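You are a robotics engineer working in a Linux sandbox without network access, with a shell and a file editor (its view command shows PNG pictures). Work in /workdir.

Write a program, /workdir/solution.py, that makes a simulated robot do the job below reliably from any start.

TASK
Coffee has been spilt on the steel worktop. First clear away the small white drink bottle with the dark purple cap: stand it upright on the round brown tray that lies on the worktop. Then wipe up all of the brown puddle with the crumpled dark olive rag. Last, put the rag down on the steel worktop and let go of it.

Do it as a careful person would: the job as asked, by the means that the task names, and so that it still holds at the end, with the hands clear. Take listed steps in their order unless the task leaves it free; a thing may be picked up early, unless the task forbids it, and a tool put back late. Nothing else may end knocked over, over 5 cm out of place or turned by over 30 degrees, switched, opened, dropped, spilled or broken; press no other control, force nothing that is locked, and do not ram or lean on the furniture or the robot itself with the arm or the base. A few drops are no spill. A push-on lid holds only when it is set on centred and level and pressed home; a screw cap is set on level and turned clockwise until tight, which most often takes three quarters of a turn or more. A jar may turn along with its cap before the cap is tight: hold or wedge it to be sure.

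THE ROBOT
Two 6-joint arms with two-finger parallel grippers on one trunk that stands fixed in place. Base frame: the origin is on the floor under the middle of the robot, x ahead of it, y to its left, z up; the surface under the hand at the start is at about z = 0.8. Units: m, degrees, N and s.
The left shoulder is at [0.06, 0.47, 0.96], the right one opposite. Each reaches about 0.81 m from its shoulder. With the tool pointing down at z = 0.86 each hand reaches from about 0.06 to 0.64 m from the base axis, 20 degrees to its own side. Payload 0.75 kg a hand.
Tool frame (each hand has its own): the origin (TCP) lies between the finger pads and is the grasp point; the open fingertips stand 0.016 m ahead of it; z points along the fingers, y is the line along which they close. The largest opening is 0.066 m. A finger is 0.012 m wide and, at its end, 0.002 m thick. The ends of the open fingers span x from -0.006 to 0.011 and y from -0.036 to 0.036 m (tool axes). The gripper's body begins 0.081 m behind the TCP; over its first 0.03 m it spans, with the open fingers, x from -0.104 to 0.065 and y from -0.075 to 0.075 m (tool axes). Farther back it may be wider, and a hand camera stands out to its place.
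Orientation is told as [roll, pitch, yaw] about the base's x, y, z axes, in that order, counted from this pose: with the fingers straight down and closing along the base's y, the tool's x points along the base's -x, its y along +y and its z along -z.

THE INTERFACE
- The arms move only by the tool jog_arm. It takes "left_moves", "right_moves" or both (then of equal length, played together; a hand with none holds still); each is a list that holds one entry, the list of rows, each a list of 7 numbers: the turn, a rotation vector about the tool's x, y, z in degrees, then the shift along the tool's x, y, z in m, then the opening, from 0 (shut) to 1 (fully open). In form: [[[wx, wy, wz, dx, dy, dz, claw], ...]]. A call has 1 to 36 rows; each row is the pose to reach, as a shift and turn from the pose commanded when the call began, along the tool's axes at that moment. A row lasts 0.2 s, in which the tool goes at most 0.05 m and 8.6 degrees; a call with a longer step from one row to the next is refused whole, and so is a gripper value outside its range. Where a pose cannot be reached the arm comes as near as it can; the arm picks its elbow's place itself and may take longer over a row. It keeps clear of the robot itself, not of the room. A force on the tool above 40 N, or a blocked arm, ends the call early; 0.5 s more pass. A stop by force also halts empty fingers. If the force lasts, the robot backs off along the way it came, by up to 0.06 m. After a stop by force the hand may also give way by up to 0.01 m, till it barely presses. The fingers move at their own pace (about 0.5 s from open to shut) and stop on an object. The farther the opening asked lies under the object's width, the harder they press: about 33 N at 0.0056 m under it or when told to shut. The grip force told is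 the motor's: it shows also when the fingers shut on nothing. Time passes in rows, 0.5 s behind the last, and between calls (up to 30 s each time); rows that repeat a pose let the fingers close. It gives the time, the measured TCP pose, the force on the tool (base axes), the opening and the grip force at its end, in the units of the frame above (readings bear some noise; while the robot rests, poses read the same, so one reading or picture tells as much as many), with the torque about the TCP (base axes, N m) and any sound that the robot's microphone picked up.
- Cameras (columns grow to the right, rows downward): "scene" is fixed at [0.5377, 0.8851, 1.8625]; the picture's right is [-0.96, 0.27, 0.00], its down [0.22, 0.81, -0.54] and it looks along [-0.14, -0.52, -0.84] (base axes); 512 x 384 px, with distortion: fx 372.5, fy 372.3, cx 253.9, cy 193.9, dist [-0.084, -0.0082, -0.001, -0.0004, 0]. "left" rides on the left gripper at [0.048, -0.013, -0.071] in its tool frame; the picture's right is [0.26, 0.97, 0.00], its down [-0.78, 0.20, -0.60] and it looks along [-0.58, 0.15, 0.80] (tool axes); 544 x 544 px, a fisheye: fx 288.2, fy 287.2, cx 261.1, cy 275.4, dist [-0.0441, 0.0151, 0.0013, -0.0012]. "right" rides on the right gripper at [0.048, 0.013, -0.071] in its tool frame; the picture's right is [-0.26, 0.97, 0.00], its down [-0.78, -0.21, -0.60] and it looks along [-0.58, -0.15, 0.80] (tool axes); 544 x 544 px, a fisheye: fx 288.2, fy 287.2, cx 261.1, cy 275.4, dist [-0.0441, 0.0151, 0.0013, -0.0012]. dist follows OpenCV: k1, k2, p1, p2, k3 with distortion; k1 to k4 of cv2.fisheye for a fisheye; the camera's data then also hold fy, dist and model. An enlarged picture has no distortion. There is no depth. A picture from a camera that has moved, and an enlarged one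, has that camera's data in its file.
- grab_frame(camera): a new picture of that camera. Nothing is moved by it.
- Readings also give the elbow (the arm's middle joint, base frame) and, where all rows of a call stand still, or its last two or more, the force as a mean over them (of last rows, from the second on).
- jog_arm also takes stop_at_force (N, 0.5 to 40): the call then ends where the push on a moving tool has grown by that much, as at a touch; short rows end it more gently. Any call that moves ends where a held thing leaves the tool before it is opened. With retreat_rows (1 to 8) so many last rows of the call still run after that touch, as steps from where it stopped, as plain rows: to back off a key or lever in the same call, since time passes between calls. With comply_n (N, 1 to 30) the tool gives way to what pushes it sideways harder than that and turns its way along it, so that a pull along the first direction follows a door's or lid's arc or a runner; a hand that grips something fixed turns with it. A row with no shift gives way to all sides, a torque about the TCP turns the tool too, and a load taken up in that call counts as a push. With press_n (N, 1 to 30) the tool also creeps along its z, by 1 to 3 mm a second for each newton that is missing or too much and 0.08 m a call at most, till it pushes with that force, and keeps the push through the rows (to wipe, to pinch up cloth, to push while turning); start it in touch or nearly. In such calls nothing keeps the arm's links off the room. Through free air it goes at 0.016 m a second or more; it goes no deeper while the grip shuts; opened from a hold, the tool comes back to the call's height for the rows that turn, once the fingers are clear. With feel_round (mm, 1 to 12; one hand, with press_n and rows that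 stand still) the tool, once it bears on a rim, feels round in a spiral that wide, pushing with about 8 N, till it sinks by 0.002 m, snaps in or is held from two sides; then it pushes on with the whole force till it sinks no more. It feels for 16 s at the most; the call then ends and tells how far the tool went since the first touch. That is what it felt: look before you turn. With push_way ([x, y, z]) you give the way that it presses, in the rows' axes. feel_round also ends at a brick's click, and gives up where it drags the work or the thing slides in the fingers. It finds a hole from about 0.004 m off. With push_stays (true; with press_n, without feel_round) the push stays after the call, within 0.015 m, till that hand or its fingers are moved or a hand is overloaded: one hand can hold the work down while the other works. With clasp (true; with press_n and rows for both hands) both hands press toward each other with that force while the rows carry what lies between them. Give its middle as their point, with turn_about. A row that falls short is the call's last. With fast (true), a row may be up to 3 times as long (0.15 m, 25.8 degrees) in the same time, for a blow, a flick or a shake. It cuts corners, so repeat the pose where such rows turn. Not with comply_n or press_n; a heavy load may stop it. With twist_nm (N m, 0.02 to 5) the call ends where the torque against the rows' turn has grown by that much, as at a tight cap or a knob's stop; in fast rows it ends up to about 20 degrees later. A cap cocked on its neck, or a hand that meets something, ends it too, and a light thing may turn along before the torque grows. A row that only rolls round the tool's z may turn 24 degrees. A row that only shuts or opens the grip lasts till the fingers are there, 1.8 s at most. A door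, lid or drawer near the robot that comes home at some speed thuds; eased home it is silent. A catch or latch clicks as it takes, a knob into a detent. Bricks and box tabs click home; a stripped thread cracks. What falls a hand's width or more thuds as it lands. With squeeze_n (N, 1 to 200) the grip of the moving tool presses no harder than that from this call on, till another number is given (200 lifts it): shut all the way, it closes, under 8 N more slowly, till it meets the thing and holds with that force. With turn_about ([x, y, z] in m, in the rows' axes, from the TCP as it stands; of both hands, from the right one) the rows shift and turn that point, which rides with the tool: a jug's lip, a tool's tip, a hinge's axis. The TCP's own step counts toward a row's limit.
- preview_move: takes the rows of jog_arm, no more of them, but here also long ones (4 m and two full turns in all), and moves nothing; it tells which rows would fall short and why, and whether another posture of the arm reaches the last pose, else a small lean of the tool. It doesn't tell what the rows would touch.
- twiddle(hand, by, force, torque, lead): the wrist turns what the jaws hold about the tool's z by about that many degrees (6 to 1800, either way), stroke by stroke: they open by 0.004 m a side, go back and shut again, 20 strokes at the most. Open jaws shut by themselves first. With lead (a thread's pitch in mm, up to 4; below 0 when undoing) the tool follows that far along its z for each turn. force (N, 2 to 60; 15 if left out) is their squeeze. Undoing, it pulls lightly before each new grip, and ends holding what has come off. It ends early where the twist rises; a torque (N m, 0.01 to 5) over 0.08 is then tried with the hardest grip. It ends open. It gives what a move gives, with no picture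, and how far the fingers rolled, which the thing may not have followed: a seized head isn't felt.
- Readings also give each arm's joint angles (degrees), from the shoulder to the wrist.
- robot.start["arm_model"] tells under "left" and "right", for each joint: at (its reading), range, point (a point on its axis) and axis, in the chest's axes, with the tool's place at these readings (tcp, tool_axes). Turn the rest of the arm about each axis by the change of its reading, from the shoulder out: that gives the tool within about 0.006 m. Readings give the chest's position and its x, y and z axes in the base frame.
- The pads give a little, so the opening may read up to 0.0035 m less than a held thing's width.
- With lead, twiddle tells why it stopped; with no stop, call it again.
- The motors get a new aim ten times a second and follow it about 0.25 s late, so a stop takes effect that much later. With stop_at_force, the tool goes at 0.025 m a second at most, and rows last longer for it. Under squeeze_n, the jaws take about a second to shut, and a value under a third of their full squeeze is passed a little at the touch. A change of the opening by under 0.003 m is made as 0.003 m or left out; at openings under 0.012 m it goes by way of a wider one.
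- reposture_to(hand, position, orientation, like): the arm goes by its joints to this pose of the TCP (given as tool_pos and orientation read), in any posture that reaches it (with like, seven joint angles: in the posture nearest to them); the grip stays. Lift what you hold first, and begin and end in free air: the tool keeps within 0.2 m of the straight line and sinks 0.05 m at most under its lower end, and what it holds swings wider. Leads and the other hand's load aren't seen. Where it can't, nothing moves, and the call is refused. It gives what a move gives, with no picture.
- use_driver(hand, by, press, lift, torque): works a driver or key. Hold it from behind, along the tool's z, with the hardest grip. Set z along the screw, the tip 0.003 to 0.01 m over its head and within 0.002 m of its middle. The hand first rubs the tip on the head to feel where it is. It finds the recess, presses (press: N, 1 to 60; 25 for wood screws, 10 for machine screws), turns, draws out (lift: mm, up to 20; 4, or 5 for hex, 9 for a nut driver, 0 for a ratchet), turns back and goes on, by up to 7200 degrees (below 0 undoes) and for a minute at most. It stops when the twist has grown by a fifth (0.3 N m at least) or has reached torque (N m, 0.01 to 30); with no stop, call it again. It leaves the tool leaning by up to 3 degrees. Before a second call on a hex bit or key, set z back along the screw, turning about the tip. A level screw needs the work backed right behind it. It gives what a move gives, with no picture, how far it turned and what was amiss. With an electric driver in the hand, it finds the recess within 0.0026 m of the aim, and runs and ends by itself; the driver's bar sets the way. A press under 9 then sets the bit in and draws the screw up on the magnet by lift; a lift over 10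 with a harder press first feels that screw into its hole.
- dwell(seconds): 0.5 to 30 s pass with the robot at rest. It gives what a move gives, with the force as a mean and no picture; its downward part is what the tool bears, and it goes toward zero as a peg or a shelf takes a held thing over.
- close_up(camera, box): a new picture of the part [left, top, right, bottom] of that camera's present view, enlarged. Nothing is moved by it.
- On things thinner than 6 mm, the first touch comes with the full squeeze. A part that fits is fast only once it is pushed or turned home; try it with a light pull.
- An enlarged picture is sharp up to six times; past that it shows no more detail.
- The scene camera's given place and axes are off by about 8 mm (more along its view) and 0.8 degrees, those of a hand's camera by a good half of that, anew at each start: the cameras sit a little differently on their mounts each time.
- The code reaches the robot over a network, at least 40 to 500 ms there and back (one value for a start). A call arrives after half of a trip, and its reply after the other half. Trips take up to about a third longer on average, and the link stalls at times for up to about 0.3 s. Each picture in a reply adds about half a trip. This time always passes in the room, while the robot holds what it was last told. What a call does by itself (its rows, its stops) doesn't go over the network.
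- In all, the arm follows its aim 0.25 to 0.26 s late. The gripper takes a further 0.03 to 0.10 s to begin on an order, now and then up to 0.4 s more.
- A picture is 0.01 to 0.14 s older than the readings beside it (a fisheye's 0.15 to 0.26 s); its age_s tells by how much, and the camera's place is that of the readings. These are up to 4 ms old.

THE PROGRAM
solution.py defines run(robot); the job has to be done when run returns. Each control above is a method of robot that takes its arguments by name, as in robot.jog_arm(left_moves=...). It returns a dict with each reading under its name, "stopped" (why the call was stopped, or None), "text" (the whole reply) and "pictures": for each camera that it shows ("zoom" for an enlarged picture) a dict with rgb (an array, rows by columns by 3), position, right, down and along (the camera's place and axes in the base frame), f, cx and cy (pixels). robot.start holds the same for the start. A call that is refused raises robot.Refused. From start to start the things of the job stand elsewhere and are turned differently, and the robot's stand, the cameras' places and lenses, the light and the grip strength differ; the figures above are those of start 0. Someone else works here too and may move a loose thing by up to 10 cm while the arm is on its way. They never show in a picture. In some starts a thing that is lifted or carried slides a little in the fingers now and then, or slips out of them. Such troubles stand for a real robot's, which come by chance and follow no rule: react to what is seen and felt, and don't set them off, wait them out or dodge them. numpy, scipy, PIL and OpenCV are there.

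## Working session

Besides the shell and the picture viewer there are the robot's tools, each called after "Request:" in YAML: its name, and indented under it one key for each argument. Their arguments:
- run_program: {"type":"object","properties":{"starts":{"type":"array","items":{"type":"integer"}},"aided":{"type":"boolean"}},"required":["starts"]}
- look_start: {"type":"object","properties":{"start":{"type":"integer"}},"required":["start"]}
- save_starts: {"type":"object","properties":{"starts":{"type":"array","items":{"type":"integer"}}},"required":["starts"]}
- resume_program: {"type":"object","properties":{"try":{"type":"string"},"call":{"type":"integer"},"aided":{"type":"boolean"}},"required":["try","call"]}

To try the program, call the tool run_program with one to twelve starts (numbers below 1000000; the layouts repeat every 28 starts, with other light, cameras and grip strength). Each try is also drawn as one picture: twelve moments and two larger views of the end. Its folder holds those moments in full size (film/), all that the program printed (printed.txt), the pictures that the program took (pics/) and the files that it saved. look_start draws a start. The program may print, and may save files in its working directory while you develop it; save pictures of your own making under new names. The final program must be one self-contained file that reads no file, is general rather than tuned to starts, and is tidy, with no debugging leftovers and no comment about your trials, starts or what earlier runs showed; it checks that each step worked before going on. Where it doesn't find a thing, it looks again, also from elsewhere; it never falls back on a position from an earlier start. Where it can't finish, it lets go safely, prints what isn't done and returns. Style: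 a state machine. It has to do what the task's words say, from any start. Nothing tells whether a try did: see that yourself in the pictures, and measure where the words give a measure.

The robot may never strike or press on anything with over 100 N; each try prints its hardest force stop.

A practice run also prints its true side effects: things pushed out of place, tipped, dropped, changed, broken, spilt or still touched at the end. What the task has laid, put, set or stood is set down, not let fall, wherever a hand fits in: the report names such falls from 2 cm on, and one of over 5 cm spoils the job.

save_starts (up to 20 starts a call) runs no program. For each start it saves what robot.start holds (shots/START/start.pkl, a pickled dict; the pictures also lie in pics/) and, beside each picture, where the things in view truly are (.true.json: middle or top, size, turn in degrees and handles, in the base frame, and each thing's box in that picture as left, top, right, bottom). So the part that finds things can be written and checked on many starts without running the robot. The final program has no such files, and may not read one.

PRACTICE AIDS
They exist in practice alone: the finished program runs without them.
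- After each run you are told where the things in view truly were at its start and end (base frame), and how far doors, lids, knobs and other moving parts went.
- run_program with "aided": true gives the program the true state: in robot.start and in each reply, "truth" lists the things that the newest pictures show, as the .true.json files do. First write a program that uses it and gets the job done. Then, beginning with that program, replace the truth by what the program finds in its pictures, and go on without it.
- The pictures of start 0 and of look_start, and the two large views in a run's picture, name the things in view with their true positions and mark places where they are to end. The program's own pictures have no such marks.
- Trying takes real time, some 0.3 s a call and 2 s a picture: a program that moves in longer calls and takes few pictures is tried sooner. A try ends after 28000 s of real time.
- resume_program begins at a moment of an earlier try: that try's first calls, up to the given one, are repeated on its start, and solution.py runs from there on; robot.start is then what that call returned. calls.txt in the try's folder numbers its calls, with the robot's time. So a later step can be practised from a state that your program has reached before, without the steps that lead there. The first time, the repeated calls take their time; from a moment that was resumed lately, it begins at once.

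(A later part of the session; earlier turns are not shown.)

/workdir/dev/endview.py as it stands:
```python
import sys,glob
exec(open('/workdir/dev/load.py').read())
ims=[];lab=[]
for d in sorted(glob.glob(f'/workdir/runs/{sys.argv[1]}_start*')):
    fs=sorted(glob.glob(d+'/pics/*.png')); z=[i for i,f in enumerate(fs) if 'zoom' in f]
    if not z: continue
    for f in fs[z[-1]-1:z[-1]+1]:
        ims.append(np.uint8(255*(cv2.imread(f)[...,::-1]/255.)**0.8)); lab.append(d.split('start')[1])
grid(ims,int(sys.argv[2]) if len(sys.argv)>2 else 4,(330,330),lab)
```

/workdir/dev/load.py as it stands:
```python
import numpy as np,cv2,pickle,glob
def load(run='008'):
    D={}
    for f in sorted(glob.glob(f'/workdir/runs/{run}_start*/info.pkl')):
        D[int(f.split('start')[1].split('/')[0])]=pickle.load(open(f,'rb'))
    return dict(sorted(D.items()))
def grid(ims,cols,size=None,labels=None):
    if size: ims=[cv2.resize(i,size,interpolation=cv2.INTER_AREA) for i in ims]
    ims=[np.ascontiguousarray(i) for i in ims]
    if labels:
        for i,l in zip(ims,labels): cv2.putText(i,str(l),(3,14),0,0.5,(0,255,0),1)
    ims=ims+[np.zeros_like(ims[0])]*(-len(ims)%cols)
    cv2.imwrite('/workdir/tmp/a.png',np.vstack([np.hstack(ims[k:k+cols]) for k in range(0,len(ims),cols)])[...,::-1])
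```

Request:
run_program:
  starts: [100,101,102,103,104,105,106,107,108,109,110,111]

```text
start 100: the program ran to its end; ended at 166 s after 78 calls; force stops 0; side effects: none; picture: runs/026_start100/film.png
truly, at the start (base frame, m): yoghurt drink bottle middle [0.453, -0.073, 0.893], turned -178.0 degrees; serving tray middle [0.565, 0.159, 0.812], turned -2.0 degrees; wiping rag middle [0.578, -0.125, 0.814], its own corners [[0.513, -0.073, 0.802], [0.602, -0.043, 0.802], [0.583, -0.036, 0.804], [0.509, -0.235, 0.811]], 31% lying open; steel worktop top [0.55, 0.2, 0.8], turned -90.0 degrees; bottle cap middle [0.453, -0.073, 0.98], turned -178.0 degrees; scale power key middle [0.49, -0.413, 0.823], slid to -0.0 (shut 0.0, open 0.002); saucer middle [0.571, 0.439, 0.81], turned -90.0 degrees; mint sprig middle [0.723, -0.233, 0.837], turned -90.0 degrees; bottle cap middle [0.736, -0.303, 0.949], turned -110.0 degrees
truly, at the end (base frame, m): yoghurt drink bottle middle [0.567, 0.12, 0.898], turned -157.0 degrees; serving tray middle [0.565, 0.159, 0.812], turned -2.0 degrees; wiping rag middle [0.576, -0.17, 0.815], its own corners [[0.538, -0.114, 0.802], [0.603, -0.097, 0.802], [0.574, -0.094, 0.802], [0.522, -0.183, 0.802]], 26% lying open; steel worktop top [0.55, 0.2, 0.8], turned -90.0 degrees; scale power key middle [0.49, -0.413, 0.823], slid to -0.0 (shut 0.0, open 0.002); scale tare key middle [0.509, -0.547, 0.823], slid to -0.0 (shut 0.0, open 0.002); coffee cup middle [0.361, 0.713, 0.834], turned -178.0 degrees; bar scale middle [0.556, -0.472, 0.815], turned -82.0 degrees; bottle cap middle [0.678, -0.49, 1.106], turned 20.0 degrees; coffee cup middle [0.558, 0.578, 0.834], turned -117.0 degrees; saucer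 middle [0.571, 0.439, 0.81], turned -90.0 degrees; blood orange syrup bottle middle [0.678, -0.49, 0.957], turned 20.0 degrees
truly, parts that move: scale power key slides from 0 (shut) to 2 (open) mm: -0 at the start, -0 to -0 on the way, -0 at the end; scale tare key slides from 0 (shut) to 2 (open) mm: -0 at the start, -0 to -0 on the way, -0 at the end
Done: the bottle stands on the tray, the puddle is wiped up, the rag is put down.

start 101: the program ran to its end; ended at 168 s after 78 calls; force stops 0; side effects: none; picture: runs/026_start101/film.png
truly, at the start (base frame, m): yoghurt drink bottle middle [0.457, -0.051, 0.893], turned 3.0 degrees; serving tray middle [0.53, 0.18, 0.812], turned -90.0 degrees; wiping rag middle [0.578, -0.125, 0.814], its own corners [[0.513, -0.073, 0.802], [0.602, -0.043, 0.802], [0.583, -0.035, 0.804], [0.509, -0.235, 0.811]], 31% lying open; steel worktop top [0.55, 0.2, 0.8], turned -90.0 degrees; bottle cap middle [0.457, -0.051, 0.98], turned 3.0 degrees; saucer middle [0.57, 0.439, 0.81], turned -90.0 degrees
truly, at the end (base frame, m): yoghurt drink bottle middle [0.51, 0.225, 0.898], turned 28.0 degrees; serving tray middle [0.53, 0.18, 0.812], turned -90.0 degrees; wiping rag middle [0.571, -0.127, 0.814], its own corners [[0.54, -0.077, 0.802], [0.583, -0.047, 0.802], [0.563, -0.045, 0.802], [0.505, -0.138, 0.802]], 28% lying open; steel worktop top [0.55, 0.2, 0.8], turned -90.0 degrees; scale power key middle [0.49, -0.412, 0.823], slid to -0.0 (shut 0.0, open 0.002); bottle cap middle [0.51, 0.225, 0.985], turned 28.0 degrees; scale tare key middle [0.509, -0.547, 0.823], slid to -0.0 (shut 0.0, open 0.002); coffee cup middle [0.361, 0.713, 0.834], turned -178.0 degrees; bar scale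 middle [0.556, -0.472, 0.815], turned -82.0 degrees; bottle cap middle [0.678, -0.49, 1.106], turned 20.0 degrees; coffee cup middle [0.558, 0.578, 0.834], turned -117.0 degrees; saucer middle [0.57, 0.439, 0.81], turned -90.0 degrees; blood orange syrup bottle middle [0.678, -0.49, 0.957], turned 20.0 degrees
truly, parts that move: scale power key slides from 0 (shut) to 2 (open) mm: -0 at the start, -0 to -0 on the way, -0 at the end; scale tare key slides from 0 (shut) to 2 (open) mm: -0 at the start, -0 to -0 on the way, -0 at the end
Done: the bottle stands on the tray, the puddle is wiped up, the rag is put down.

start 102: the program ran to its end; ended at 181 s after 79 calls; force stops 0; side effects: none; picture: runs/026_start102/film.png
truly, at the start (base frame, m): yoghurt drink bottle middle [0.453, -0.013, 0.893], turned -9.0 degrees; serving tray middle [0.53, 0.23, 0.812], turned -90.0 degrees; wiping rag middle [0.578, -0.075, 0.814], its own corners [[0.513, -0.023, 0.802], [0.602, 0.007, 0.802], [0.583, 0.015, 0.804], [0.509, -0.185, 0.811]], 31% lying open; steel worktop top [0.55, 0.25, 0.8], turned -90.0 degrees; bottle cap middle [0.453, -0.013, 0.98], turned -9.0 degrees; scale power key middle [0.49, -0.362, 0.823], slid to -0.0 (shut 0.0, open 0.002)
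truly, at the end (base frame, m): yoghurt drink bottle middle [0.512, 0.203, 0.898], turned 13.0 degrees; serving tray middle [0.53, 0.23, 0.812], turned -90.0 degrees; wiping rag middle [0.579, -0.095, 0.817], its own corners [[0.551, -0.085, 0.802], [0.546, -0.035, 0.802], [0.56, -0.014, 0.802], [0.533, -0.144, 0.802]], 25% lying open; steel worktop top [0.55, 0.25, 0.8], turned -90.0 degrees; scale tare key middle [0.509, -0.497, 0.823], slid to -0.0 (shut 0.0, open 0.002); scale power key middle [0.49, -0.362, 0.823], slid to -0.0 (shut 0.0, open 0.002); bottle cap middle [0.512, 0.203, 0.985], turned 13.0 degrees; bottle cap middle [0.678, -0.44, 1.106], turned 20.0 degrees; bar scale middle [0.556, -0.422, 0.815], turned -82.0 degrees; coffee cup middle [0.361, 0.763, 0.834], turned -178.0 degrees; saucer middle [0.57, 0.489, 0.81], turned -90.0 degrees; coffee cup middle [0.558, 0.628, 0.834], turned -117.0 degrees; blood orange syrup bottle middle [0.678, -0.44, 0.957], turned 20.0 degrees
truly, parts that move: scale power key slides from 0 (shut) to 2 (open) mm: -0 at the start, -0 to -0 on the way, -0 at the end; scale tare key slides from 0 (shut) to 2 (open) mm: -0 at the start, -0 to -0 on the way, -0 at the end
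Done: the bottle stands on the tray, the puddle is wiped up, the rag is put down.

start 103: the program ran to its end; ended at 184 s after 87 calls; force stops 0; side effects: none; picture: runs/026_start103/film.png
truly, at the start (base frame, m): yoghurt drink bottle middle [0.402, -0.01, 0.893], turned 76.0 degrees; serving tray middle [0.48, 0.23, 0.812], turned -90.0 degrees; wiping rag middle [0.528, -0.075, 0.814], its own corners [[0.463, -0.023, 0.802], [0.552, 0.007, 0.802], [0.533, 0.015, 0.804], [0.459, -0.185, 0.811]], 31% lying open; steel worktop top [0.5, 0.25, 0.8], turned -90.0 degrees; bottle cap middle [0.402, -0.01, 0.98], turned 76.0 degrees; scale power key middle [0.44, -0.362, 0.823], slid to -0.0 (shut 0.0, open 0.002); bottle cap middle [0.686, -0.253, 0.949], turned -110.0 degrees; mint sprig middle [0.673, -0.183, 0.837], turned -90.0 degrees; saucer middle [0.52, 0.489, 0.81], turned -90.0 degrees; ribbed glass middle [0.673, -0.183, 0.836], turned -90.0 degrees; bottle cap middle [0.664, -0.346, 1.034], turned -98.0 degrees; bar scale middle [0.506, -0.422, 0.815], turned -82.0 degrees; squeeze bottle middle [0.686, -0.253, 0.869], turned -110.0 degrees; bar spoon middle [0.736, -0.125, 0.959], turned 132.0 degrees; steel muddler middle [0.719, -0.154, 0.883], turned -90.0 degrees; coconut milk bottle middle [0.664, -0.346, 0.919], turned -98.0 degrees
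truly, at the end (base frame, m): yoghurt drink bottle middle [0.48, 0.236, 0.898], turned 105.0 degrees; serving tray middle [0.48, 0.23, 0.812], turned -90.0 degrees; wiping rag middle [0.515, -0.072, 0.815], its own corners [[0.477, -0.029, 0.802], [0.536, 0.011, 0.802], [0.514, 0.013, 0.802], [0.444, -0.089, 0.802]], 28% lying open; steel worktop top [0.5, 0.25, 0.8], turned -90.0 degrees; scale tare key middle [0.459, -0.497, 0.823], slid to -0.0 (shut 0.0, open 0.002); bottle cap middle [0.48, 0.236, 0.985], turned 105.0 degrees; scale power key middle [0.44, -0.362, 0.823], slid to -0.0 (shut 0.0, open 0.002); bottle cap middle [0.628, -0.44, 1.106], turned 20.0 degrees; bar scale middle [0.506, -0.422, 0.815], turned -82.0 degrees; saucer middle [0.52, 0.489, 0.81], turned -90.0 degrees; blood orange syrup bottle middle [0.628, -0.44, 0.957], turned 20.0 degrees; coffee cup middle [0.508, 0.628, 0.834], turned -117.0 degrees; bottle cap middle [0.648, -0.618, 1.034], turned -145.0 degrees; coffee cup middle [0.311, 0.763, 0.834], turned -178.0 degrees; bottle cap middle [0.664, -0.346, 1.034], turned -98.0 degrees; bottle cap middle [0.72, -0.462, 1.081], turned -140.0 degrees
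truly, parts that move: scale power key slides from 0 (shut) to 2 (open) mm: -0 at the start, -0 to -0 on the way, -0 at the end; scale tare key slides from 0 (shut) to 2 (open) mm: -0 at the start, -0 to -0 on the way, -0 at the end
Done: the bottle stands on the tray, the puddle is wiped up, the rag is put down.

start 104: the program ran to its end; ended at 164 s after 81 calls; force stops 0; side effects: none; picture: runs/026_start104/film.png
truly, at the start (base frame, m): yoghurt drink bottle middle [0.411, -0.049, 0.893], turned 104.0 degrees; serving tray middle [0.48, 0.18, 0.812], turned -90.0 degrees; wiping rag middle [0.528, -0.125, 0.814], its own corners [[0.463, -0.073, 0.802], [0.552, -0.043, 0.802], [0.533, -0.035, 0.804], [0.459, -0.235, 0.811]], 31% lying open; steel worktop top [0.5, 0.2, 0.8], turned -90.0 degrees; bottle cap middle [0.411, -0.049, 0.98], turned 104.0 degrees; scale power key middle [0.44, -0.412, 0.823], slid to -0.0 (shut 0.0, open 0.002); bottle cap middle [0.686, -0.303, 0.949], turned -110.0 degrees; mint sprig middle [0.673, -0.233, 0.837], turned -90.0 degrees; ribbed glass middle [0.673, -0.233, 0.836], turned -90.0 degrees; bar spoon middle [0.736, -0.175, 0.959], turned 132.0 degrees; bottle cap middle [0.664, -0.396, 1.034], turned -98.0 degrees; steel muddler middle [0.719, -0.204, 0.883], turned -90.0 degrees; squeeze bottle middle [0.686, -0.303, 0.869], turned -110.0 degrees; bar scale middle [0.506, -0.472, 0.815], turned -82.0 degrees; coconut milk bottle middle [0.664, -0.396, 0.919], turned -98.0 degrees; saucer middle [0.52, 0.439, 0.81], turned -90.0 degrees
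truly, at the end (base frame, m): yoghurt drink bottle middle [0.48, 0.165, 0.898], turned 124.0 degrees; serving tray middle [0.48, 0.18, 0.812], turned -90.0 degrees; wiping rag middle [0.526, -0.138, 0.813], its own corners [[0.477, -0.111, 0.802], [0.53, -0.049, 0.802], [0.519, -0.052, 0.805], [0.485, -0.161, 0.802]], 27% lying open; steel worktop top [0.5, 0.2, 0.8], turned -90.0 degrees; scale power key middle [0.44, -0.412, 0.823], slid to -0.0 (shut 0.0, open 0.002); scale tare key middle [0.459, -0.547, 0.823], slid to -0.0 (shut 0.0, open 0.002); bottle cap middle [0.628, -0.49, 1.106], turned 20.0 degrees; bar scale middle [0.506, -0.472, 0.815], turned -82.0 degrees; coffee cup middle [0.311, 0.713, 0.834], turned -178.0 degrees; coffee cup middle [0.508, 0.578, 0.834], turned -117.0 degrees; bottle cap middle [0.48, 0.165, 0.985], turned 124.0 degrees; saucer middle [0.52, 0.439, 0.81], turned -90.0 degrees; blood orange syrup bottle middle [0.628, -0.49, 0.957], turned 20.0 degrees; bottle cap middle [0.664, -0.396, 1.034], turned -98.0 degrees; bottle cap middle [0.648, -0.668, 1.034], turned -145.0 degrees; coconut milk bottle middle [0.664, -0.396, 0.919], turned -98.0 degrees
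truly, parts that move: scale power key slides from 0 (shut) to 2 (open) mm: -0 at the start, -0 to -0 on the way, -0 at the end; scale tare key slides from 0 (shut) to 2 (open) mm: -0 at the start, -0 to -0 on the way, -0 at the end
Done: the bottle stands on the tray, the puddle is wiped up, the rag is put down.

start 105: the program ran to its end; ended at 181 s after 80 calls; force stops 0; side effects: none; picture: runs/026_start105/film.png
truly, at the start (base frame, m): yoghurt drink bottle middle [0.442, 0.002, 0.893], turned -178.0 degrees; serving tray middle [0.53, 0.23, 0.812], turned -90.0 degrees; wiping rag middle [0.578, -0.075, 0.814], its own corners [[0.513, -0.023, 0.802], [0.602, 0.007, 0.802], [0.583, 0.015, 0.804], [0.509, -0.185, 0.811]], 31% lying open; steel worktop top [0.55, 0.25, 0.8], turned -90.0 degrees; bottle cap middle [0.442, 0.002, 0.98], turned -178.0 degrees; scale power key middle [0.49, -0.362, 0.823], slid to -0.0 (shut 0.0, open 0.002); saucer middle [0.57, 0.489, 0.81], turned -90.0 degrees; mint sprig middle [0.723, -0.183, 0.837], turned -90.0 degrees; bottle cap middle [0.736, -0.253, 0.949], turned -110.0 degrees; ribbed glass middle [0.723, -0.183, 0.836], turned -90.0 degrees
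truly, at the end (base frame, m): yoghurt drink bottle middle [0.534, 0.207, 0.898], turned -155.0 degrees; serving tray middle [0.53, 0.23, 0.812], turned -90.0 degrees; wiping rag middle [0.564, -0.078, 0.816], its own corners [[0.565, -0.048, 0.802], [0.562, 0.004, 0.802], [0.538, 0.003, 0.802], [0.515, -0.099, 0.802]], 24% lying open; steel worktop top [0.55, 0.25, 0.8], turned -90.0 degrees; scale tare key middle [0.509, -0.497, 0.823], slid to -0.0 (shut 0.0, open 0.002); scale power key middle [0.49, -0.362, 0.823], slid to -0.0 (shut 0.0, open 0.002); bottle cap middle [0.534, 0.207, 0.985], turned -155.0 degrees; bottle cap middle [0.678, -0.44, 1.106], turned 20.0 degrees; coffee cup middle [0.361, 0.763, 0.834], turned -178.0 degrees; bar scale middle [0.556, -0.422, 0.815], turned -82.0 degrees; saucer middle [0.57, 0.489, 0.81], turned -90.0 degrees; coffee cup middle [0.558, 0.628, 0.834], turned -117.0 degrees; blood orange syrup bottle middle [0.678, -0.44, 0.957], turned 20.0 degrees
truly, parts that move: scale power key slides from 0 (shut) to 2 (open) mm: -0 at the start, -0 to -0 on the way, -0 at the end; scale tare key slides from 0 (shut) to 2 (open) mm: -0 at the start, -0 to -0 on the way, -0 at the end
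Done: the bottle stands on the tray, the puddle is wiped up, the rag is put down.

start 106: the program ran to its end; ended at 151 s after 73 calls; force stops 0; side effects: none; picture: runs/026_start106/film.png
truly, at the start (base frame, m): yoghurt drink bottle middle [0.464, -0.062, 0.893], turned 77.0 degrees; serving tray middle [0.53, 0.18, 0.812], turned -90.0 degrees; wiping rag middle [0.578, -0.125, 0.814], its own corners [[0.513, -0.073, 0.802], [0.602, -0.043, 0.802], [0.583, -0.035, 0.804], [0.509, -0.235, 0.811]], 31% lying open; steel worktop top [0.55, 0.2, 0.8], turned -90.0 degrees; bottle cap middle [0.464, -0.062, 0.98], turned 77.0 degrees; tumbler middle [0.5, -0.92, 0.846], turned -90.0 degrees; bottle cap middle [0.698, -0.668, 1.034], turned -145.0 degrees; bar scale middle [0.556, -0.472, 0.815], turned -82.0 degrees; scale power key middle [0.49, -0.412, 0.823], slid to -0.0 (shut 0.0, open 0.002); lemon juice bottle middle [0.698, -0.668, 0.919], turned -145.0 degrees; blood orange syrup bottle middle [0.678, -0.49, 0.957], turned 20.0 degrees; bottle cap middle [0.678, -0.49, 1.106], turned 20.0 degrees; saucer middle [0.57, 0.439, 0.81], turned -90.0 degrees
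truly, at the end (base frame, m): yoghurt drink bottle middle [0.513, 0.187, 0.898], turned 98.0 degrees; serving tray middle [0.53, 0.18, 0.812], turned -90.0 degrees; wiping rag middle [0.566, -0.123, 0.815], its own corners [[0.515, -0.072, 0.802], [0.583, -0.049, 0.802], [0.556, -0.049, 0.803], [0.499, -0.14, 0.802]], 29% lying open; steel worktop top [0.55, 0.2, 0.8], turned -90.0 degrees; scale power key middle [0.49, -0.412, 0.823], slid to -0.0 (shut 0.0, open 0.002); scale tare key middle [0.509, -0.547, 0.823], slid to -0.0 (shut 0.0, open 0.002); coffee cup middle [0.361, 0.713, 0.834], turned -178.0 degrees; bottle cap middle [0.513, 0.187, 0.985], turned 98.0 degrees; bar scale middle [0.556, -0.472, 0.815], turned -82.0 degrees; bottle cap middle [0.678, -0.49, 1.106], turned 20.0 degrees; coffee cup middle [0.558, 0.578, 0.834], turned -117.0 degrees; saucer middle [0.57, 0.439, 0.81], turned -90.0 degrees; blood orange syrup bottle middle [0.678, -0.49, 0.957], turned 20.0 degrees
truly, parts that move: scale power key slides from 0 (shut) to 2 (open) mm: -0 at the start, -0 to -0 on the way, -0 at the end; scale tare key slides from 0 (shut) to 2 (open) mm: -0 at the start, -0 to -0 on the way, -0 at the end
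Done: the bottle stands on the tray, the puddle is wiped up, the rag is put down.

start 107: the program ran to its end; ended at 165 s after 85 calls; force stops 0; side effects: none; picture: runs/026_start107/film.png
truly, at the start (base frame, m): yoghurt drink bottle middle [0.395, -0.094, 0.893], turned 92.0 degrees; serving tray middle [0.48, 0.13, 0.812], turned -90.0 degrees; wiping rag middle [0.528, -0.175, 0.814], its own corners [[0.463, -0.123, 0.802], [0.552, -0.093, 0.802], [0.533, -0.086, 0.804], [0.459, -0.285, 0.811]], 31% lying open; steel worktop top [0.5, 0.15, 0.8], turned -90.0 degrees; bottle cap middle [0.395, -0.094, 0.98], turned 92.0 degrees; saucer middle [0.521, 0.389, 0.81], turned -90.0 degrees; scale power key middle [0.44, -0.463, 0.823], slid to -0.0 (shut 0.0, open 0.002)
truly, at the end (base frame, m): yoghurt drink bottle middle [0.481, 0.149, 0.898], turned 115.0 degrees; serving tray middle [0.48, 0.13, 0.812], turned -90.0 degrees; wiping rag middle [0.534, -0.18, 0.814], its own corners [[0.493, -0.119, 0.802], [0.543, -0.097, 0.802], [0.531, -0.1, 0.806], [0.459, -0.191, 0.802]], 30% lying open; steel worktop top [0.5, 0.15, 0.8], turned -90.0 degrees; scale power key middle [0.44, -0.463, 0.823], slid to -0.0 (shut 0.0, open 0.002); coffee cup middle [0.311, 0.663, 0.834], turned -178.0 degrees; scale tare key middle [0.459, -0.597, 0.823], slid to -0.0 (shut 0.0, open 0.002); bottle cap middle [0.628, -0.54, 1.106], turned 20.0 degrees; bar scale middle [0.506, -0.522, 0.815], turned -82.0 degrees; coffee cup middle [0.508, 0.528, 0.834], turned -117.0 degrees; bottle cap middle [0.664, -0.446, 1.034], turned -98.0 degrees; saucer middle [0.521, 0.389, 0.81], turned -90.0 degrees; blood orange syrup bottle middle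 [0.628, -0.54, 0.957], turned 20.0 degrees; bottle cap middle [0.481, 0.149, 0.985], turned 115.0 degrees; coffee cup middle [0.495, 0.698, 0.834], turned -156.0 degrees; coconut milk bottle middle [0.664, -0.446, 0.919], turned -98.0 degrees
truly, parts that move: scale power key slides from 0 (shut) to 2 (open) mm: -0 at the start, -0 to -0 on the way, -0 at the end; scale tare key slides from 0 (shut) to 2 (open) mm: -0 at the start, -0 to -0 on the way, -0 at the end
Done: the bottle stands on the tray, the puddle is wiped up, the rag is put down.

start 108: the program ran to its end; ended at 162 s after 79 calls; force stops 0; side effects: none; picture: runs/026_start108/film.png
truly, at the start (base frame, m): yoghurt drink bottle middle [0.416, -0.056, 0.893], turned 82.0 degrees; serving tray middle [0.567, 0.174, 0.812], turned 90.0 degrees; wiping rag middle [0.528, -0.125, 0.814], its own corners [[0.463, -0.073, 0.802], [0.552, -0.043, 0.802], [0.533, -0.035, 0.804], [0.459, -0.235, 0.811]], 31% lying open; steel worktop top [0.5, 0.2, 0.8], turned -90.0 degrees; bottle cap middle [0.416, -0.056, 0.98], turned 82.0 degrees; bottle cap middle [0.686, -0.303, 0.949], turned -110.0 degrees; mint sprig middle [0.673, -0.233, 0.837], turned -90.0 degrees; ribbed glass middle [0.673, -0.233, 0.836], turned -90.0 degrees; bottle cap middle [0.664, -0.396, 1.034], turned -98.0 degrees; saucer middle [0.52, 0.439, 0.81], turned -90.0 degrees; bar scale middle [0.506, -0.472, 0.815], turned -82.0 degrees; bar spoon middle [0.736, -0.175, 0.959], turned 132.0 degrees; steel muddler middle [0.719, -0.204, 0.883], turned -90.0 degrees; squeeze bottle middle [0.686, -0.303, 0.869], turned -110.0 degrees; coconut milk bottle middle [0.664, -0.396, 0.919], turned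 -98.0 degrees
truly, at the end (base frame, m): yoghurt drink bottle middle [0.55, 0.182, 0.898], turned 107.0 degrees; serving tray middle [0.567, 0.174, 0.812], turned 90.0 degrees; wiping rag middle [0.54, -0.144, 0.814], its own corners [[0.486, -0.129, 0.802], [0.556, -0.056, 0.802], [0.542, -0.053, 0.804], [0.493, -0.174, 0.802]], 27% lying open; steel worktop top [0.5, 0.2, 0.8], turned -90.0 degrees; scale power key middle [0.44, -0.412, 0.823], slid to -0.0 (shut 0.0, open 0.002); scale tare key middle [0.459, -0.547, 0.823], slid to -0.0 (shut 0.0, open 0.002); bottle cap middle [0.628, -0.49, 1.106], turned 20.0 degrees; bar scale middle [0.506, -0.472, 0.815], turned -82.0 degrees; coffee cup middle [0.311, 0.713, 0.834], turned -178.0 degrees; coffee cup middle [0.508, 0.578, 0.834], turned -117.0 degrees; saucer middle [0.52, 0.439, 0.81], turned -90.0 degrees; blood orange syrup bottle middle [0.628, -0.49, 0.957], turned 20.0 degrees; bottle cap middle [0.664, -0.396, 1.034], turned -98.0 degrees; bottle cap middle [0.55, 0.182, 0.985], turned 107.0 degrees; bottle cap middle [0.648, -0.668, 1.034], turned -145.0 degrees; coconut milk bottle middle [0.664, -0.396, 0.919], turned -98.0 degrees
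truly, parts that move: scale tare key slides from 0 (shut) to 2 (open) mm: -0 at the start, -0 to -0 on the way, -0 at the end; scale power key slides from 0 (shut) to 2 (open) mm: -0 at the start, -0 to -0 on the way, -0 at the end
Done: the bottle stands on the tray, the puddle is wiped up, the rag is put down.

start 109: the program ran to its end; ended at 168 s after 79 calls; force stops 0; side effects: none; picture: runs/026_start109/film.png
truly, at the start (base frame, m): yoghurt drink bottle middle [0.435, -0.048, 0.893], turned 89.0 degrees; serving tray middle [0.53, 0.18, 0.812], turned -90.0 degrees; wiping rag middle [0.578, -0.125, 0.814], its own corners [[0.513, -0.073, 0.802], [0.602, -0.043, 0.802], [0.583, -0.036, 0.804], [0.509, -0.235, 0.811]], 31% lying open; steel worktop top [0.55, 0.2, 0.8], turned -90.0 degrees; bottle cap middle [0.435, -0.048, 0.98], turned 89.0 degrees; scale power key middle [0.49, -0.413, 0.823], slid to -0.0 (shut 0.0, open 0.002)
truly, at the end (base frame, m): yoghurt drink bottle middle [0.515, 0.159, 0.898], turned 108.0 degrees; serving tray middle [0.53, 0.18, 0.812], turned -90.0 degrees; wiping rag middle [0.582, -0.142, 0.815], its own corners [[0.536, -0.112, 0.802], [0.585, -0.061, 0.802], [0.574, -0.06, 0.804], [0.529, -0.16, 0.802]], 25% lying open; steel worktop top [0.55, 0.2, 0.8], turned -90.0 degrees; scale power key middle [0.49, -0.413, 0.823], slid to -0.0 (shut 0.0, open 0.002); scale tare key middle [0.509, -0.547, 0.823], slid to -0.0 (shut 0.0, open 0.002); coffee cup middle [0.361, 0.713, 0.834], turned -178.0 degrees; bar scale middle [0.556, -0.472, 0.815], turned -82.0 degrees; bottle cap middle [0.678, -0.49, 1.106], turned 20.0 degrees; coffee cup middle [0.558, 0.578, 0.834], turned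 -117.0 degrees; bottle cap middle [0.515, 0.159, 0.985], turned 108.0 degrees; saucer middle [0.571, 0.439, 0.81], turned -90.0 degrees; blood orange syrup bottle middle [0.678, -0.49, 0.957], turned 20.0 degrees
truly, parts that move: scale power key slides from 0 (shut) to 2 (open) mm: -0 at the start, -0 to -0 on the way, -0 at the end; scale tare key slides from 0 (shut) to 2 (open) mm: -0 at the start, -0 to -0 on the way, -0 at the end
Done: the bottle stands on the tray, the puddle is wiped up, the rag is put down.

start 110: the program ran to its end; ended at 168 s after 83 calls; force stops 0; side effects: none; picture: runs/026_start110/film.png
truly, at the start (base frame, m): yoghurt drink bottle middle [0.398, 0.003, 0.893], turned 91.0 degrees; serving tray middle [0.48, 0.23, 0.812], turned -90.0 degrees; wiping rag middle [0.528, -0.075, 0.814], its own corners [[0.463, -0.023, 0.802], [0.552, 0.007, 0.802], [0.533, 0.014, 0.804], [0.459, -0.185, 0.811]], 31% lying open; steel worktop top [0.5, 0.25, 0.8], turned -90.0 degrees; bottle cap middle [0.398, 0.003, 0.98], turned 91.0 degrees; scale power key middle [0.44, -0.363, 0.823], slid to -0.0 (shut 0.0, open 0.002)
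truly, at the end (base frame, m): yoghurt drink bottle middle [0.482, 0.242, 0.898], turned 116.0 degrees; serving tray middle [0.48, 0.23, 0.812], turned -90.0 degrees; wiping rag middle [0.533, -0.083, 0.815], its own corners [[0.483, -0.069, 0.802], [0.52, 0.0, 0.802], [0.51, -0.007, 0.807], [0.5, -0.127, 0.802]], 25% lying open; steel worktop top [0.5, 0.25, 0.8], turned -90.0 degrees; bottle cap middle [0.482, 0.242, 0.985], turned 116.0 degrees; scale tare key middle [0.459, -0.497, 0.823], slid to -0.0 (shut 0.0, open 0.002); scale power key middle [0.44, -0.363, 0.823], slid to -0.0 (shut 0.0, open 0.002); bottle cap middle [0.628, -0.44, 1.106], turned 20.0 degrees; bar scale middle [0.506, -0.422, 0.815], turned -82.0 degrees; saucer middle [0.521, 0.489, 0.81], turned -90.0 degrees; blood orange syrup bottle middle [0.628, -0.44, 0.957], turned 20.0 degrees; coffee cup middle [0.508, 0.628, 0.834], turned -117.0 degrees; coffee cup middle [0.311, 0.763, 0.834], turned -178.0 degrees; bottle cap middle [0.648, -0.618, 1.034], turned -145.0 degrees; bottle cap middle [0.664, -0.346, 1.034], turned -98.0 degrees; bottle cap middle [0.72, -0.462, 1.081], turned -140.0 degrees
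truly, parts that move: scale power key slides from 0 (shut) to 2 (open) mm: -0 at the start, -0 to -0 on the way, -0 at the end; scale tare key slides from 0 (shut) to 2 (open) mm: -0 at the start, -0 to -0 on the way, -0 at the end
Done: the bottle stands on the tray, the puddle is wiped up, the rag is put down.

start 111: the program ran to its end; ended at 180 s after 78 calls; force stops 0; side effects: none; picture: runs/026_start111/film.png
truly, at the start (base frame, m): yoghurt drink bottle middle [0.413, -0.038, 0.893], turned 96.0 degrees; serving tray middle [0.474, 0.216, 0.812], turned 87.0 degrees; wiping rag middle [0.528, -0.075, 0.814], its own corners [[0.463, -0.023, 0.802], [0.552, 0.007, 0.802], [0.533, 0.014, 0.804], [0.459, -0.185, 0.811]], 31% lying open; steel worktop top [0.5, 0.25, 0.8], turned -90.0 degrees; bottle cap middle [0.413, -0.038, 0.98], turned 96.0 degrees; saucer middle [0.521, 0.489, 0.81], turned -90.0 degrees
truly, at the end (base frame, m): yoghurt drink bottle middle [0.444, 0.176, 0.898], turned 113.0 degrees; serving tray middle [0.474, 0.216, 0.812], turned 87.0 degrees; wiping rag middle [0.532, -0.1, 0.814], its own corners [[0.465, -0.104, 0.802], [0.548, -0.012, 0.802], [0.528, -0.009, 0.802], [0.477, -0.135, 0.802]], 28% lying open; steel worktop top [0.5, 0.25, 0.8], turned -90.0 degrees; scale tare key middle [0.459, -0.497, 0.823], slid to -0.0 (shut 0.0, open 0.002); scale power key middle [0.44, -0.363, 0.823], slid to -0.0 (shut 0.0, open 0.002); bottle cap middle [0.628, -0.44, 1.106], turned 20.0 degrees; bottle cap middle [0.444, 0.176, 0.985], turned 113.0 degrees; bar scale middle [0.506, -0.422, 0.815], turned -82.0 degrees; saucer middle [0.521, 0.489, 0.81], turned -90.0 degrees; coffee cup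 middle [0.508, 0.628, 0.834], turned -117.0 degrees; coffee cup middle [0.311, 0.763, 0.834], turned -178.0 degrees; blood orange syrup bottle middle [0.628, -0.44, 0.957], turned 20.0 degrees; bottle cap middle [0.648, -0.618, 1.034], turned -145.0 degrees; bottle cap middle [0.664, -0.346, 1.034], turned -98.0 degrees; bottle cap middle [0.72, -0.462, 1.081], turned -140.0 degrees
truly, parts that move: scale power key slides from 0 (shut) to 2 (open) mm: -0 at the start, -0 to -0 on the way, -0 at the end; scale tare key slides from 0 (shut) to 2 (open) mm: -0 at the start, -0 to -0 on the way, -0 at the end
Done: the bottle stands on the tray, the puddle is wiped up, the rag is put down.
```

```bash
cd /workdir; python3 dev/endview.py 026 6; head -20 runs/026_start100/calls.txt; grep -il "left the tool\|thud" runs/026_*/calls.txt; ls runs/026_start100 runs/026_start100/film
```

```text
1 1.4 s jog_arm
2 4.9 s jog_arm
3 6.4 s jog_arm
4 9.7 s jog_arm
5 9.8 s grab_frame
6 10.2 s grab_frame
7 12.8 s jog_arm
8 13.0 s grab_frame
9 15.0 s jog_arm
10 15.2 s grab_frame
11 17.0 s jog_arm
12 17.2 s grab_frame
13 19.5 s jog_arm
14 20.3 s jog_arm
15 22.0 s jog_arm
16 23.5 s jog_arm
17 24.8 s jog_arm
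18 26.1 s jog_arm
19 28.3 s jog_arm
20 30.6 s jog_arm
runs/026_start100:
calls.txt
film
film.png
pics
printed.txt
solution.py

runs/026_start100/film:
00_0s.png
01_10s.png
02_31s.png
03_40s.png
04_55s.png
05_68s.png
06_87s.png
07_95s.png
08_115s.png
09_128s.png
10_154s.png
11_166s.png
```

View /workdir/tmp/a.png

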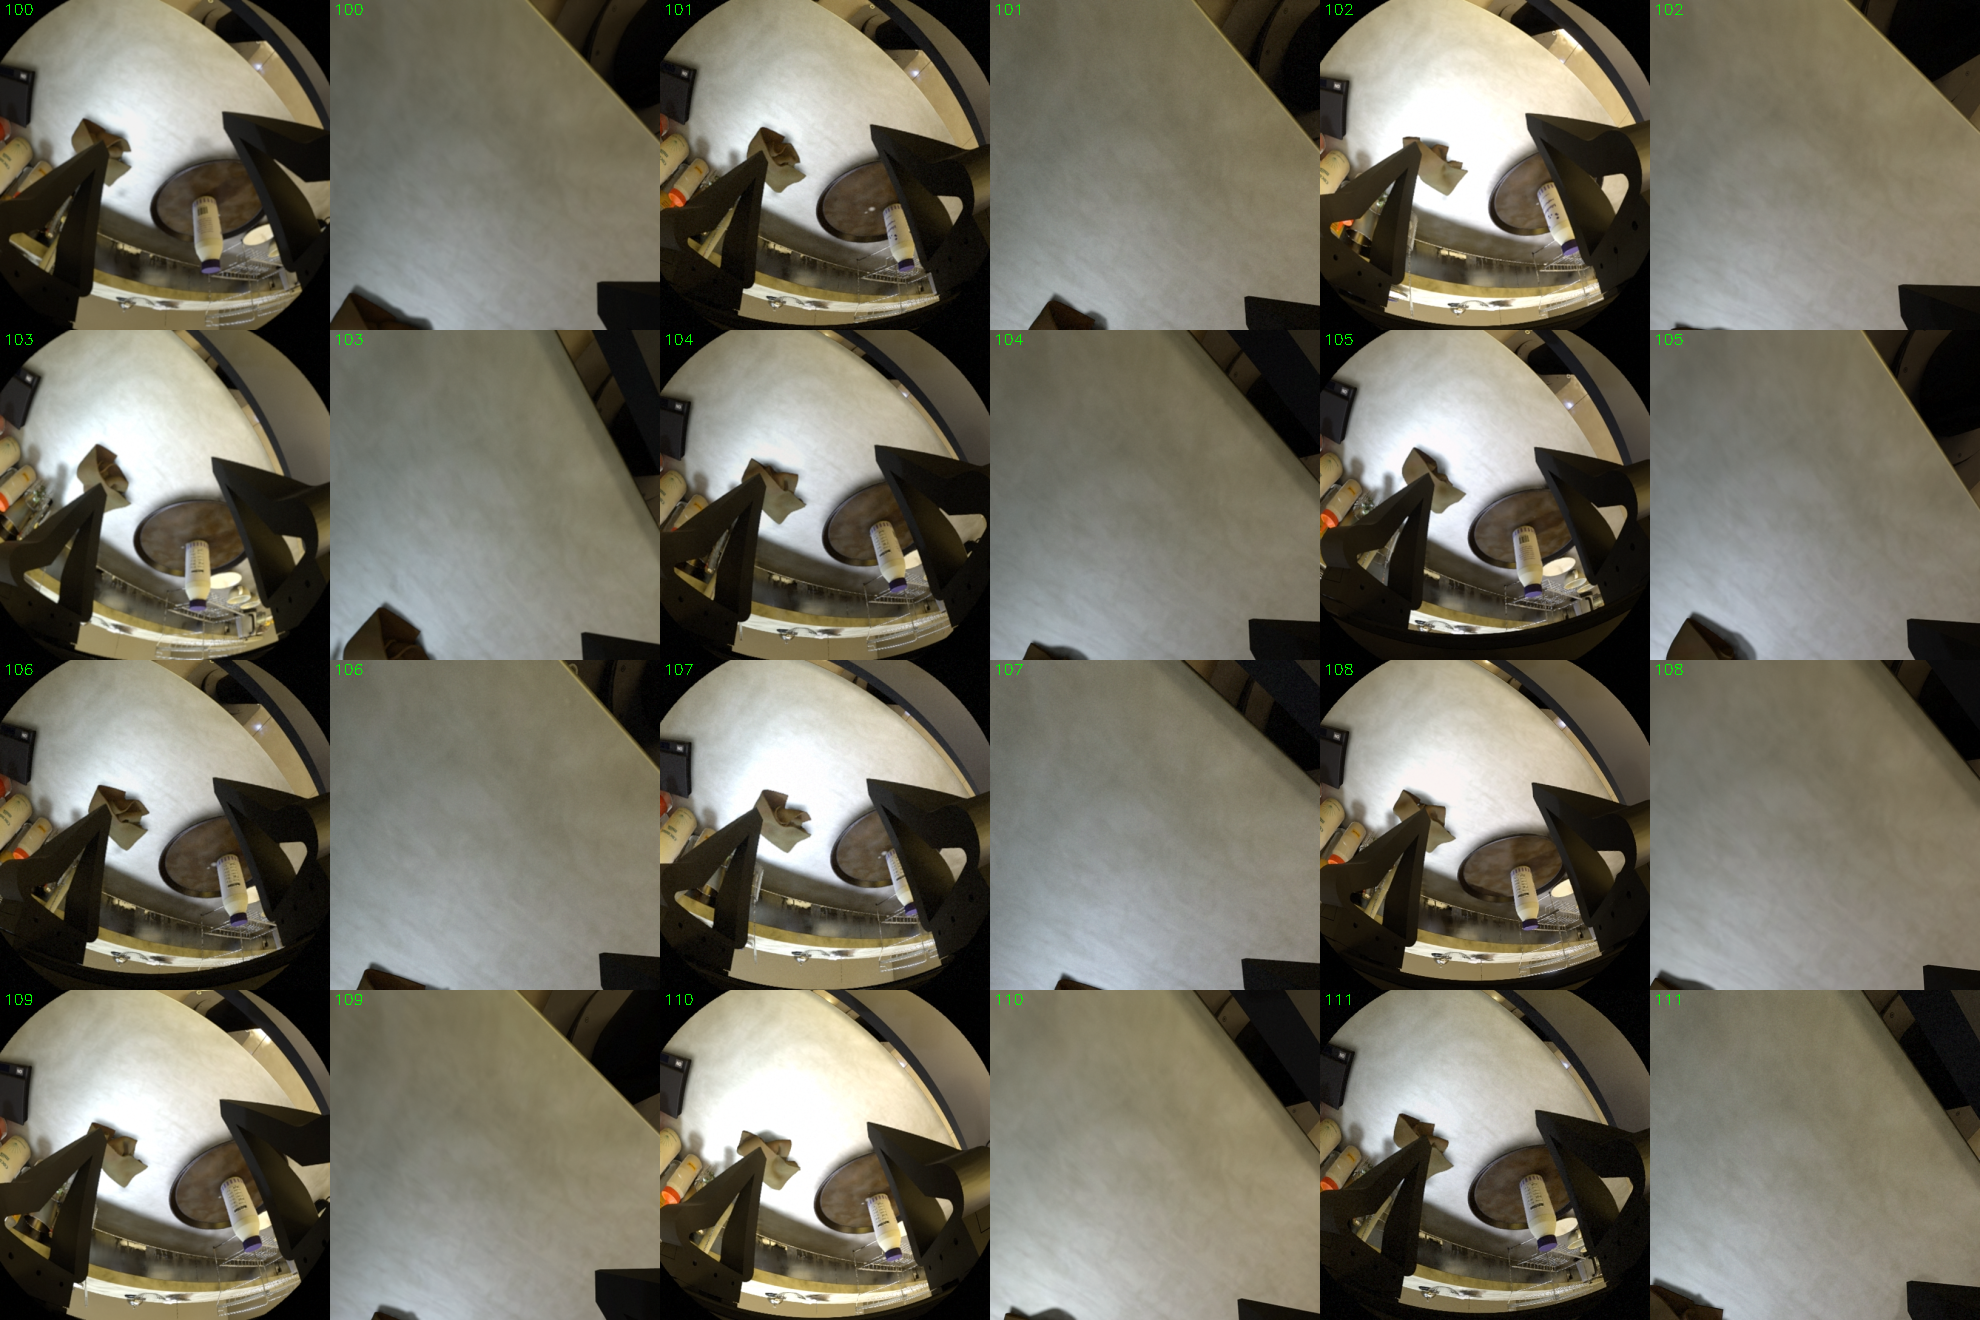

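View /workdir/runs/026_start103/film.png

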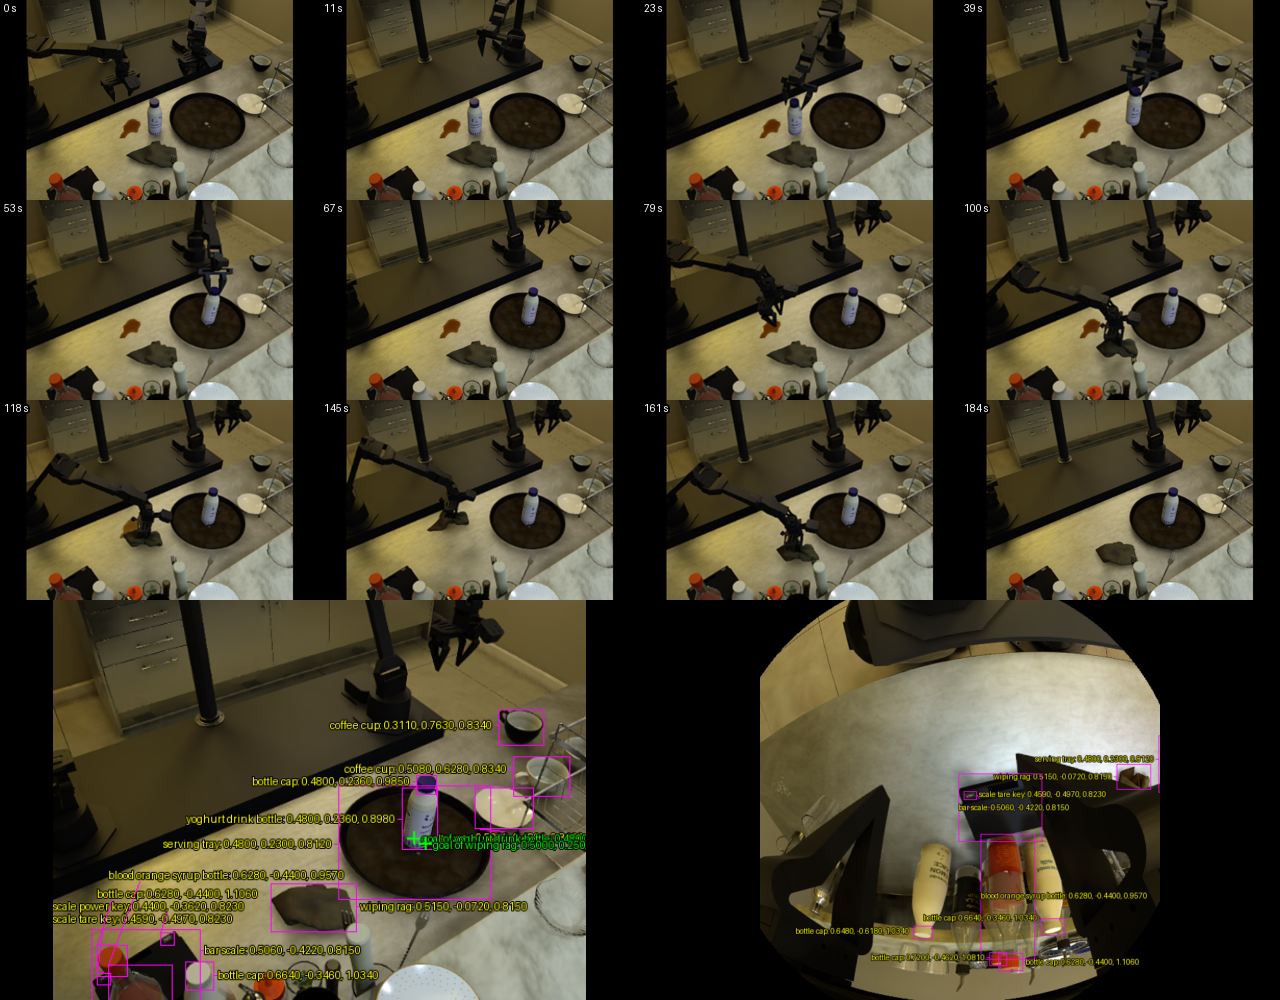

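```bash
cd /workdir; cat > dev/picseq.sh <<'E'
for d in runs/$1_start*; do echo -n "$d: "; ls $d/pics/*.png | sed 's/.*_\([a-z]\)[a-z]*\.png/\1/' | tr -d '\n'; echo -n "  "; grep -vc "s jog_arm$\|s grab_frame$\|s close_up$" $d/calls.txt; done
E
bash dev/picseq.sh 026; bash dev/picseq.sh 025; grep -v "s jog_arm$\|s grab_frame$\|s close_up$" runs/025_start80/calls.txt | head -5
```

```text
runs/026_start100: lrslslllslsrrrrrsrzr  0
runs/026_start101: lrslslllslsrrrrrsrzr  0
runs/026_start102: lrslslllslsrrrrrrsrzr  0
runs/026_start103: lrslslllllslsrrrrrrsrzr  0
runs/026_start104: lrslslllslsrrrrrsrzr  0
runs/026_start105: lrslslllslsrrrrrrsrzr  0
runs/026_start106: lrslslllslsrrrrsrzr  0
runs/026_start107: lrslslllslsrrrrrrsrzr  0
runs/026_start108: lrslslllslsrrrrrsrzr  0
runs/026_start109: lrslslllslsrrrrrsrzr  0
runs/026_start110: lrslsllllslsrrrrrrsrzr  0
runs/026_start111: lrslslllslsrrrrrrsrzr  0
runs/025_start78: lrslslllslsrrrrrrrsrzr  0
runs/025_start79: lrslslllslsrrrrrrrrsrzr  0
runs/025_start80: lrslsllllslllslsrrrrrrrrrsrzr  0
runs/025_start81: lrslslllslsrrrrrrrsrzr  0
runs/025_start83: lrslslllslsrrrrrrrrsrzr  0
runs/025_start84: lrslslllslsrrrrrrrrrsrzr  0
```

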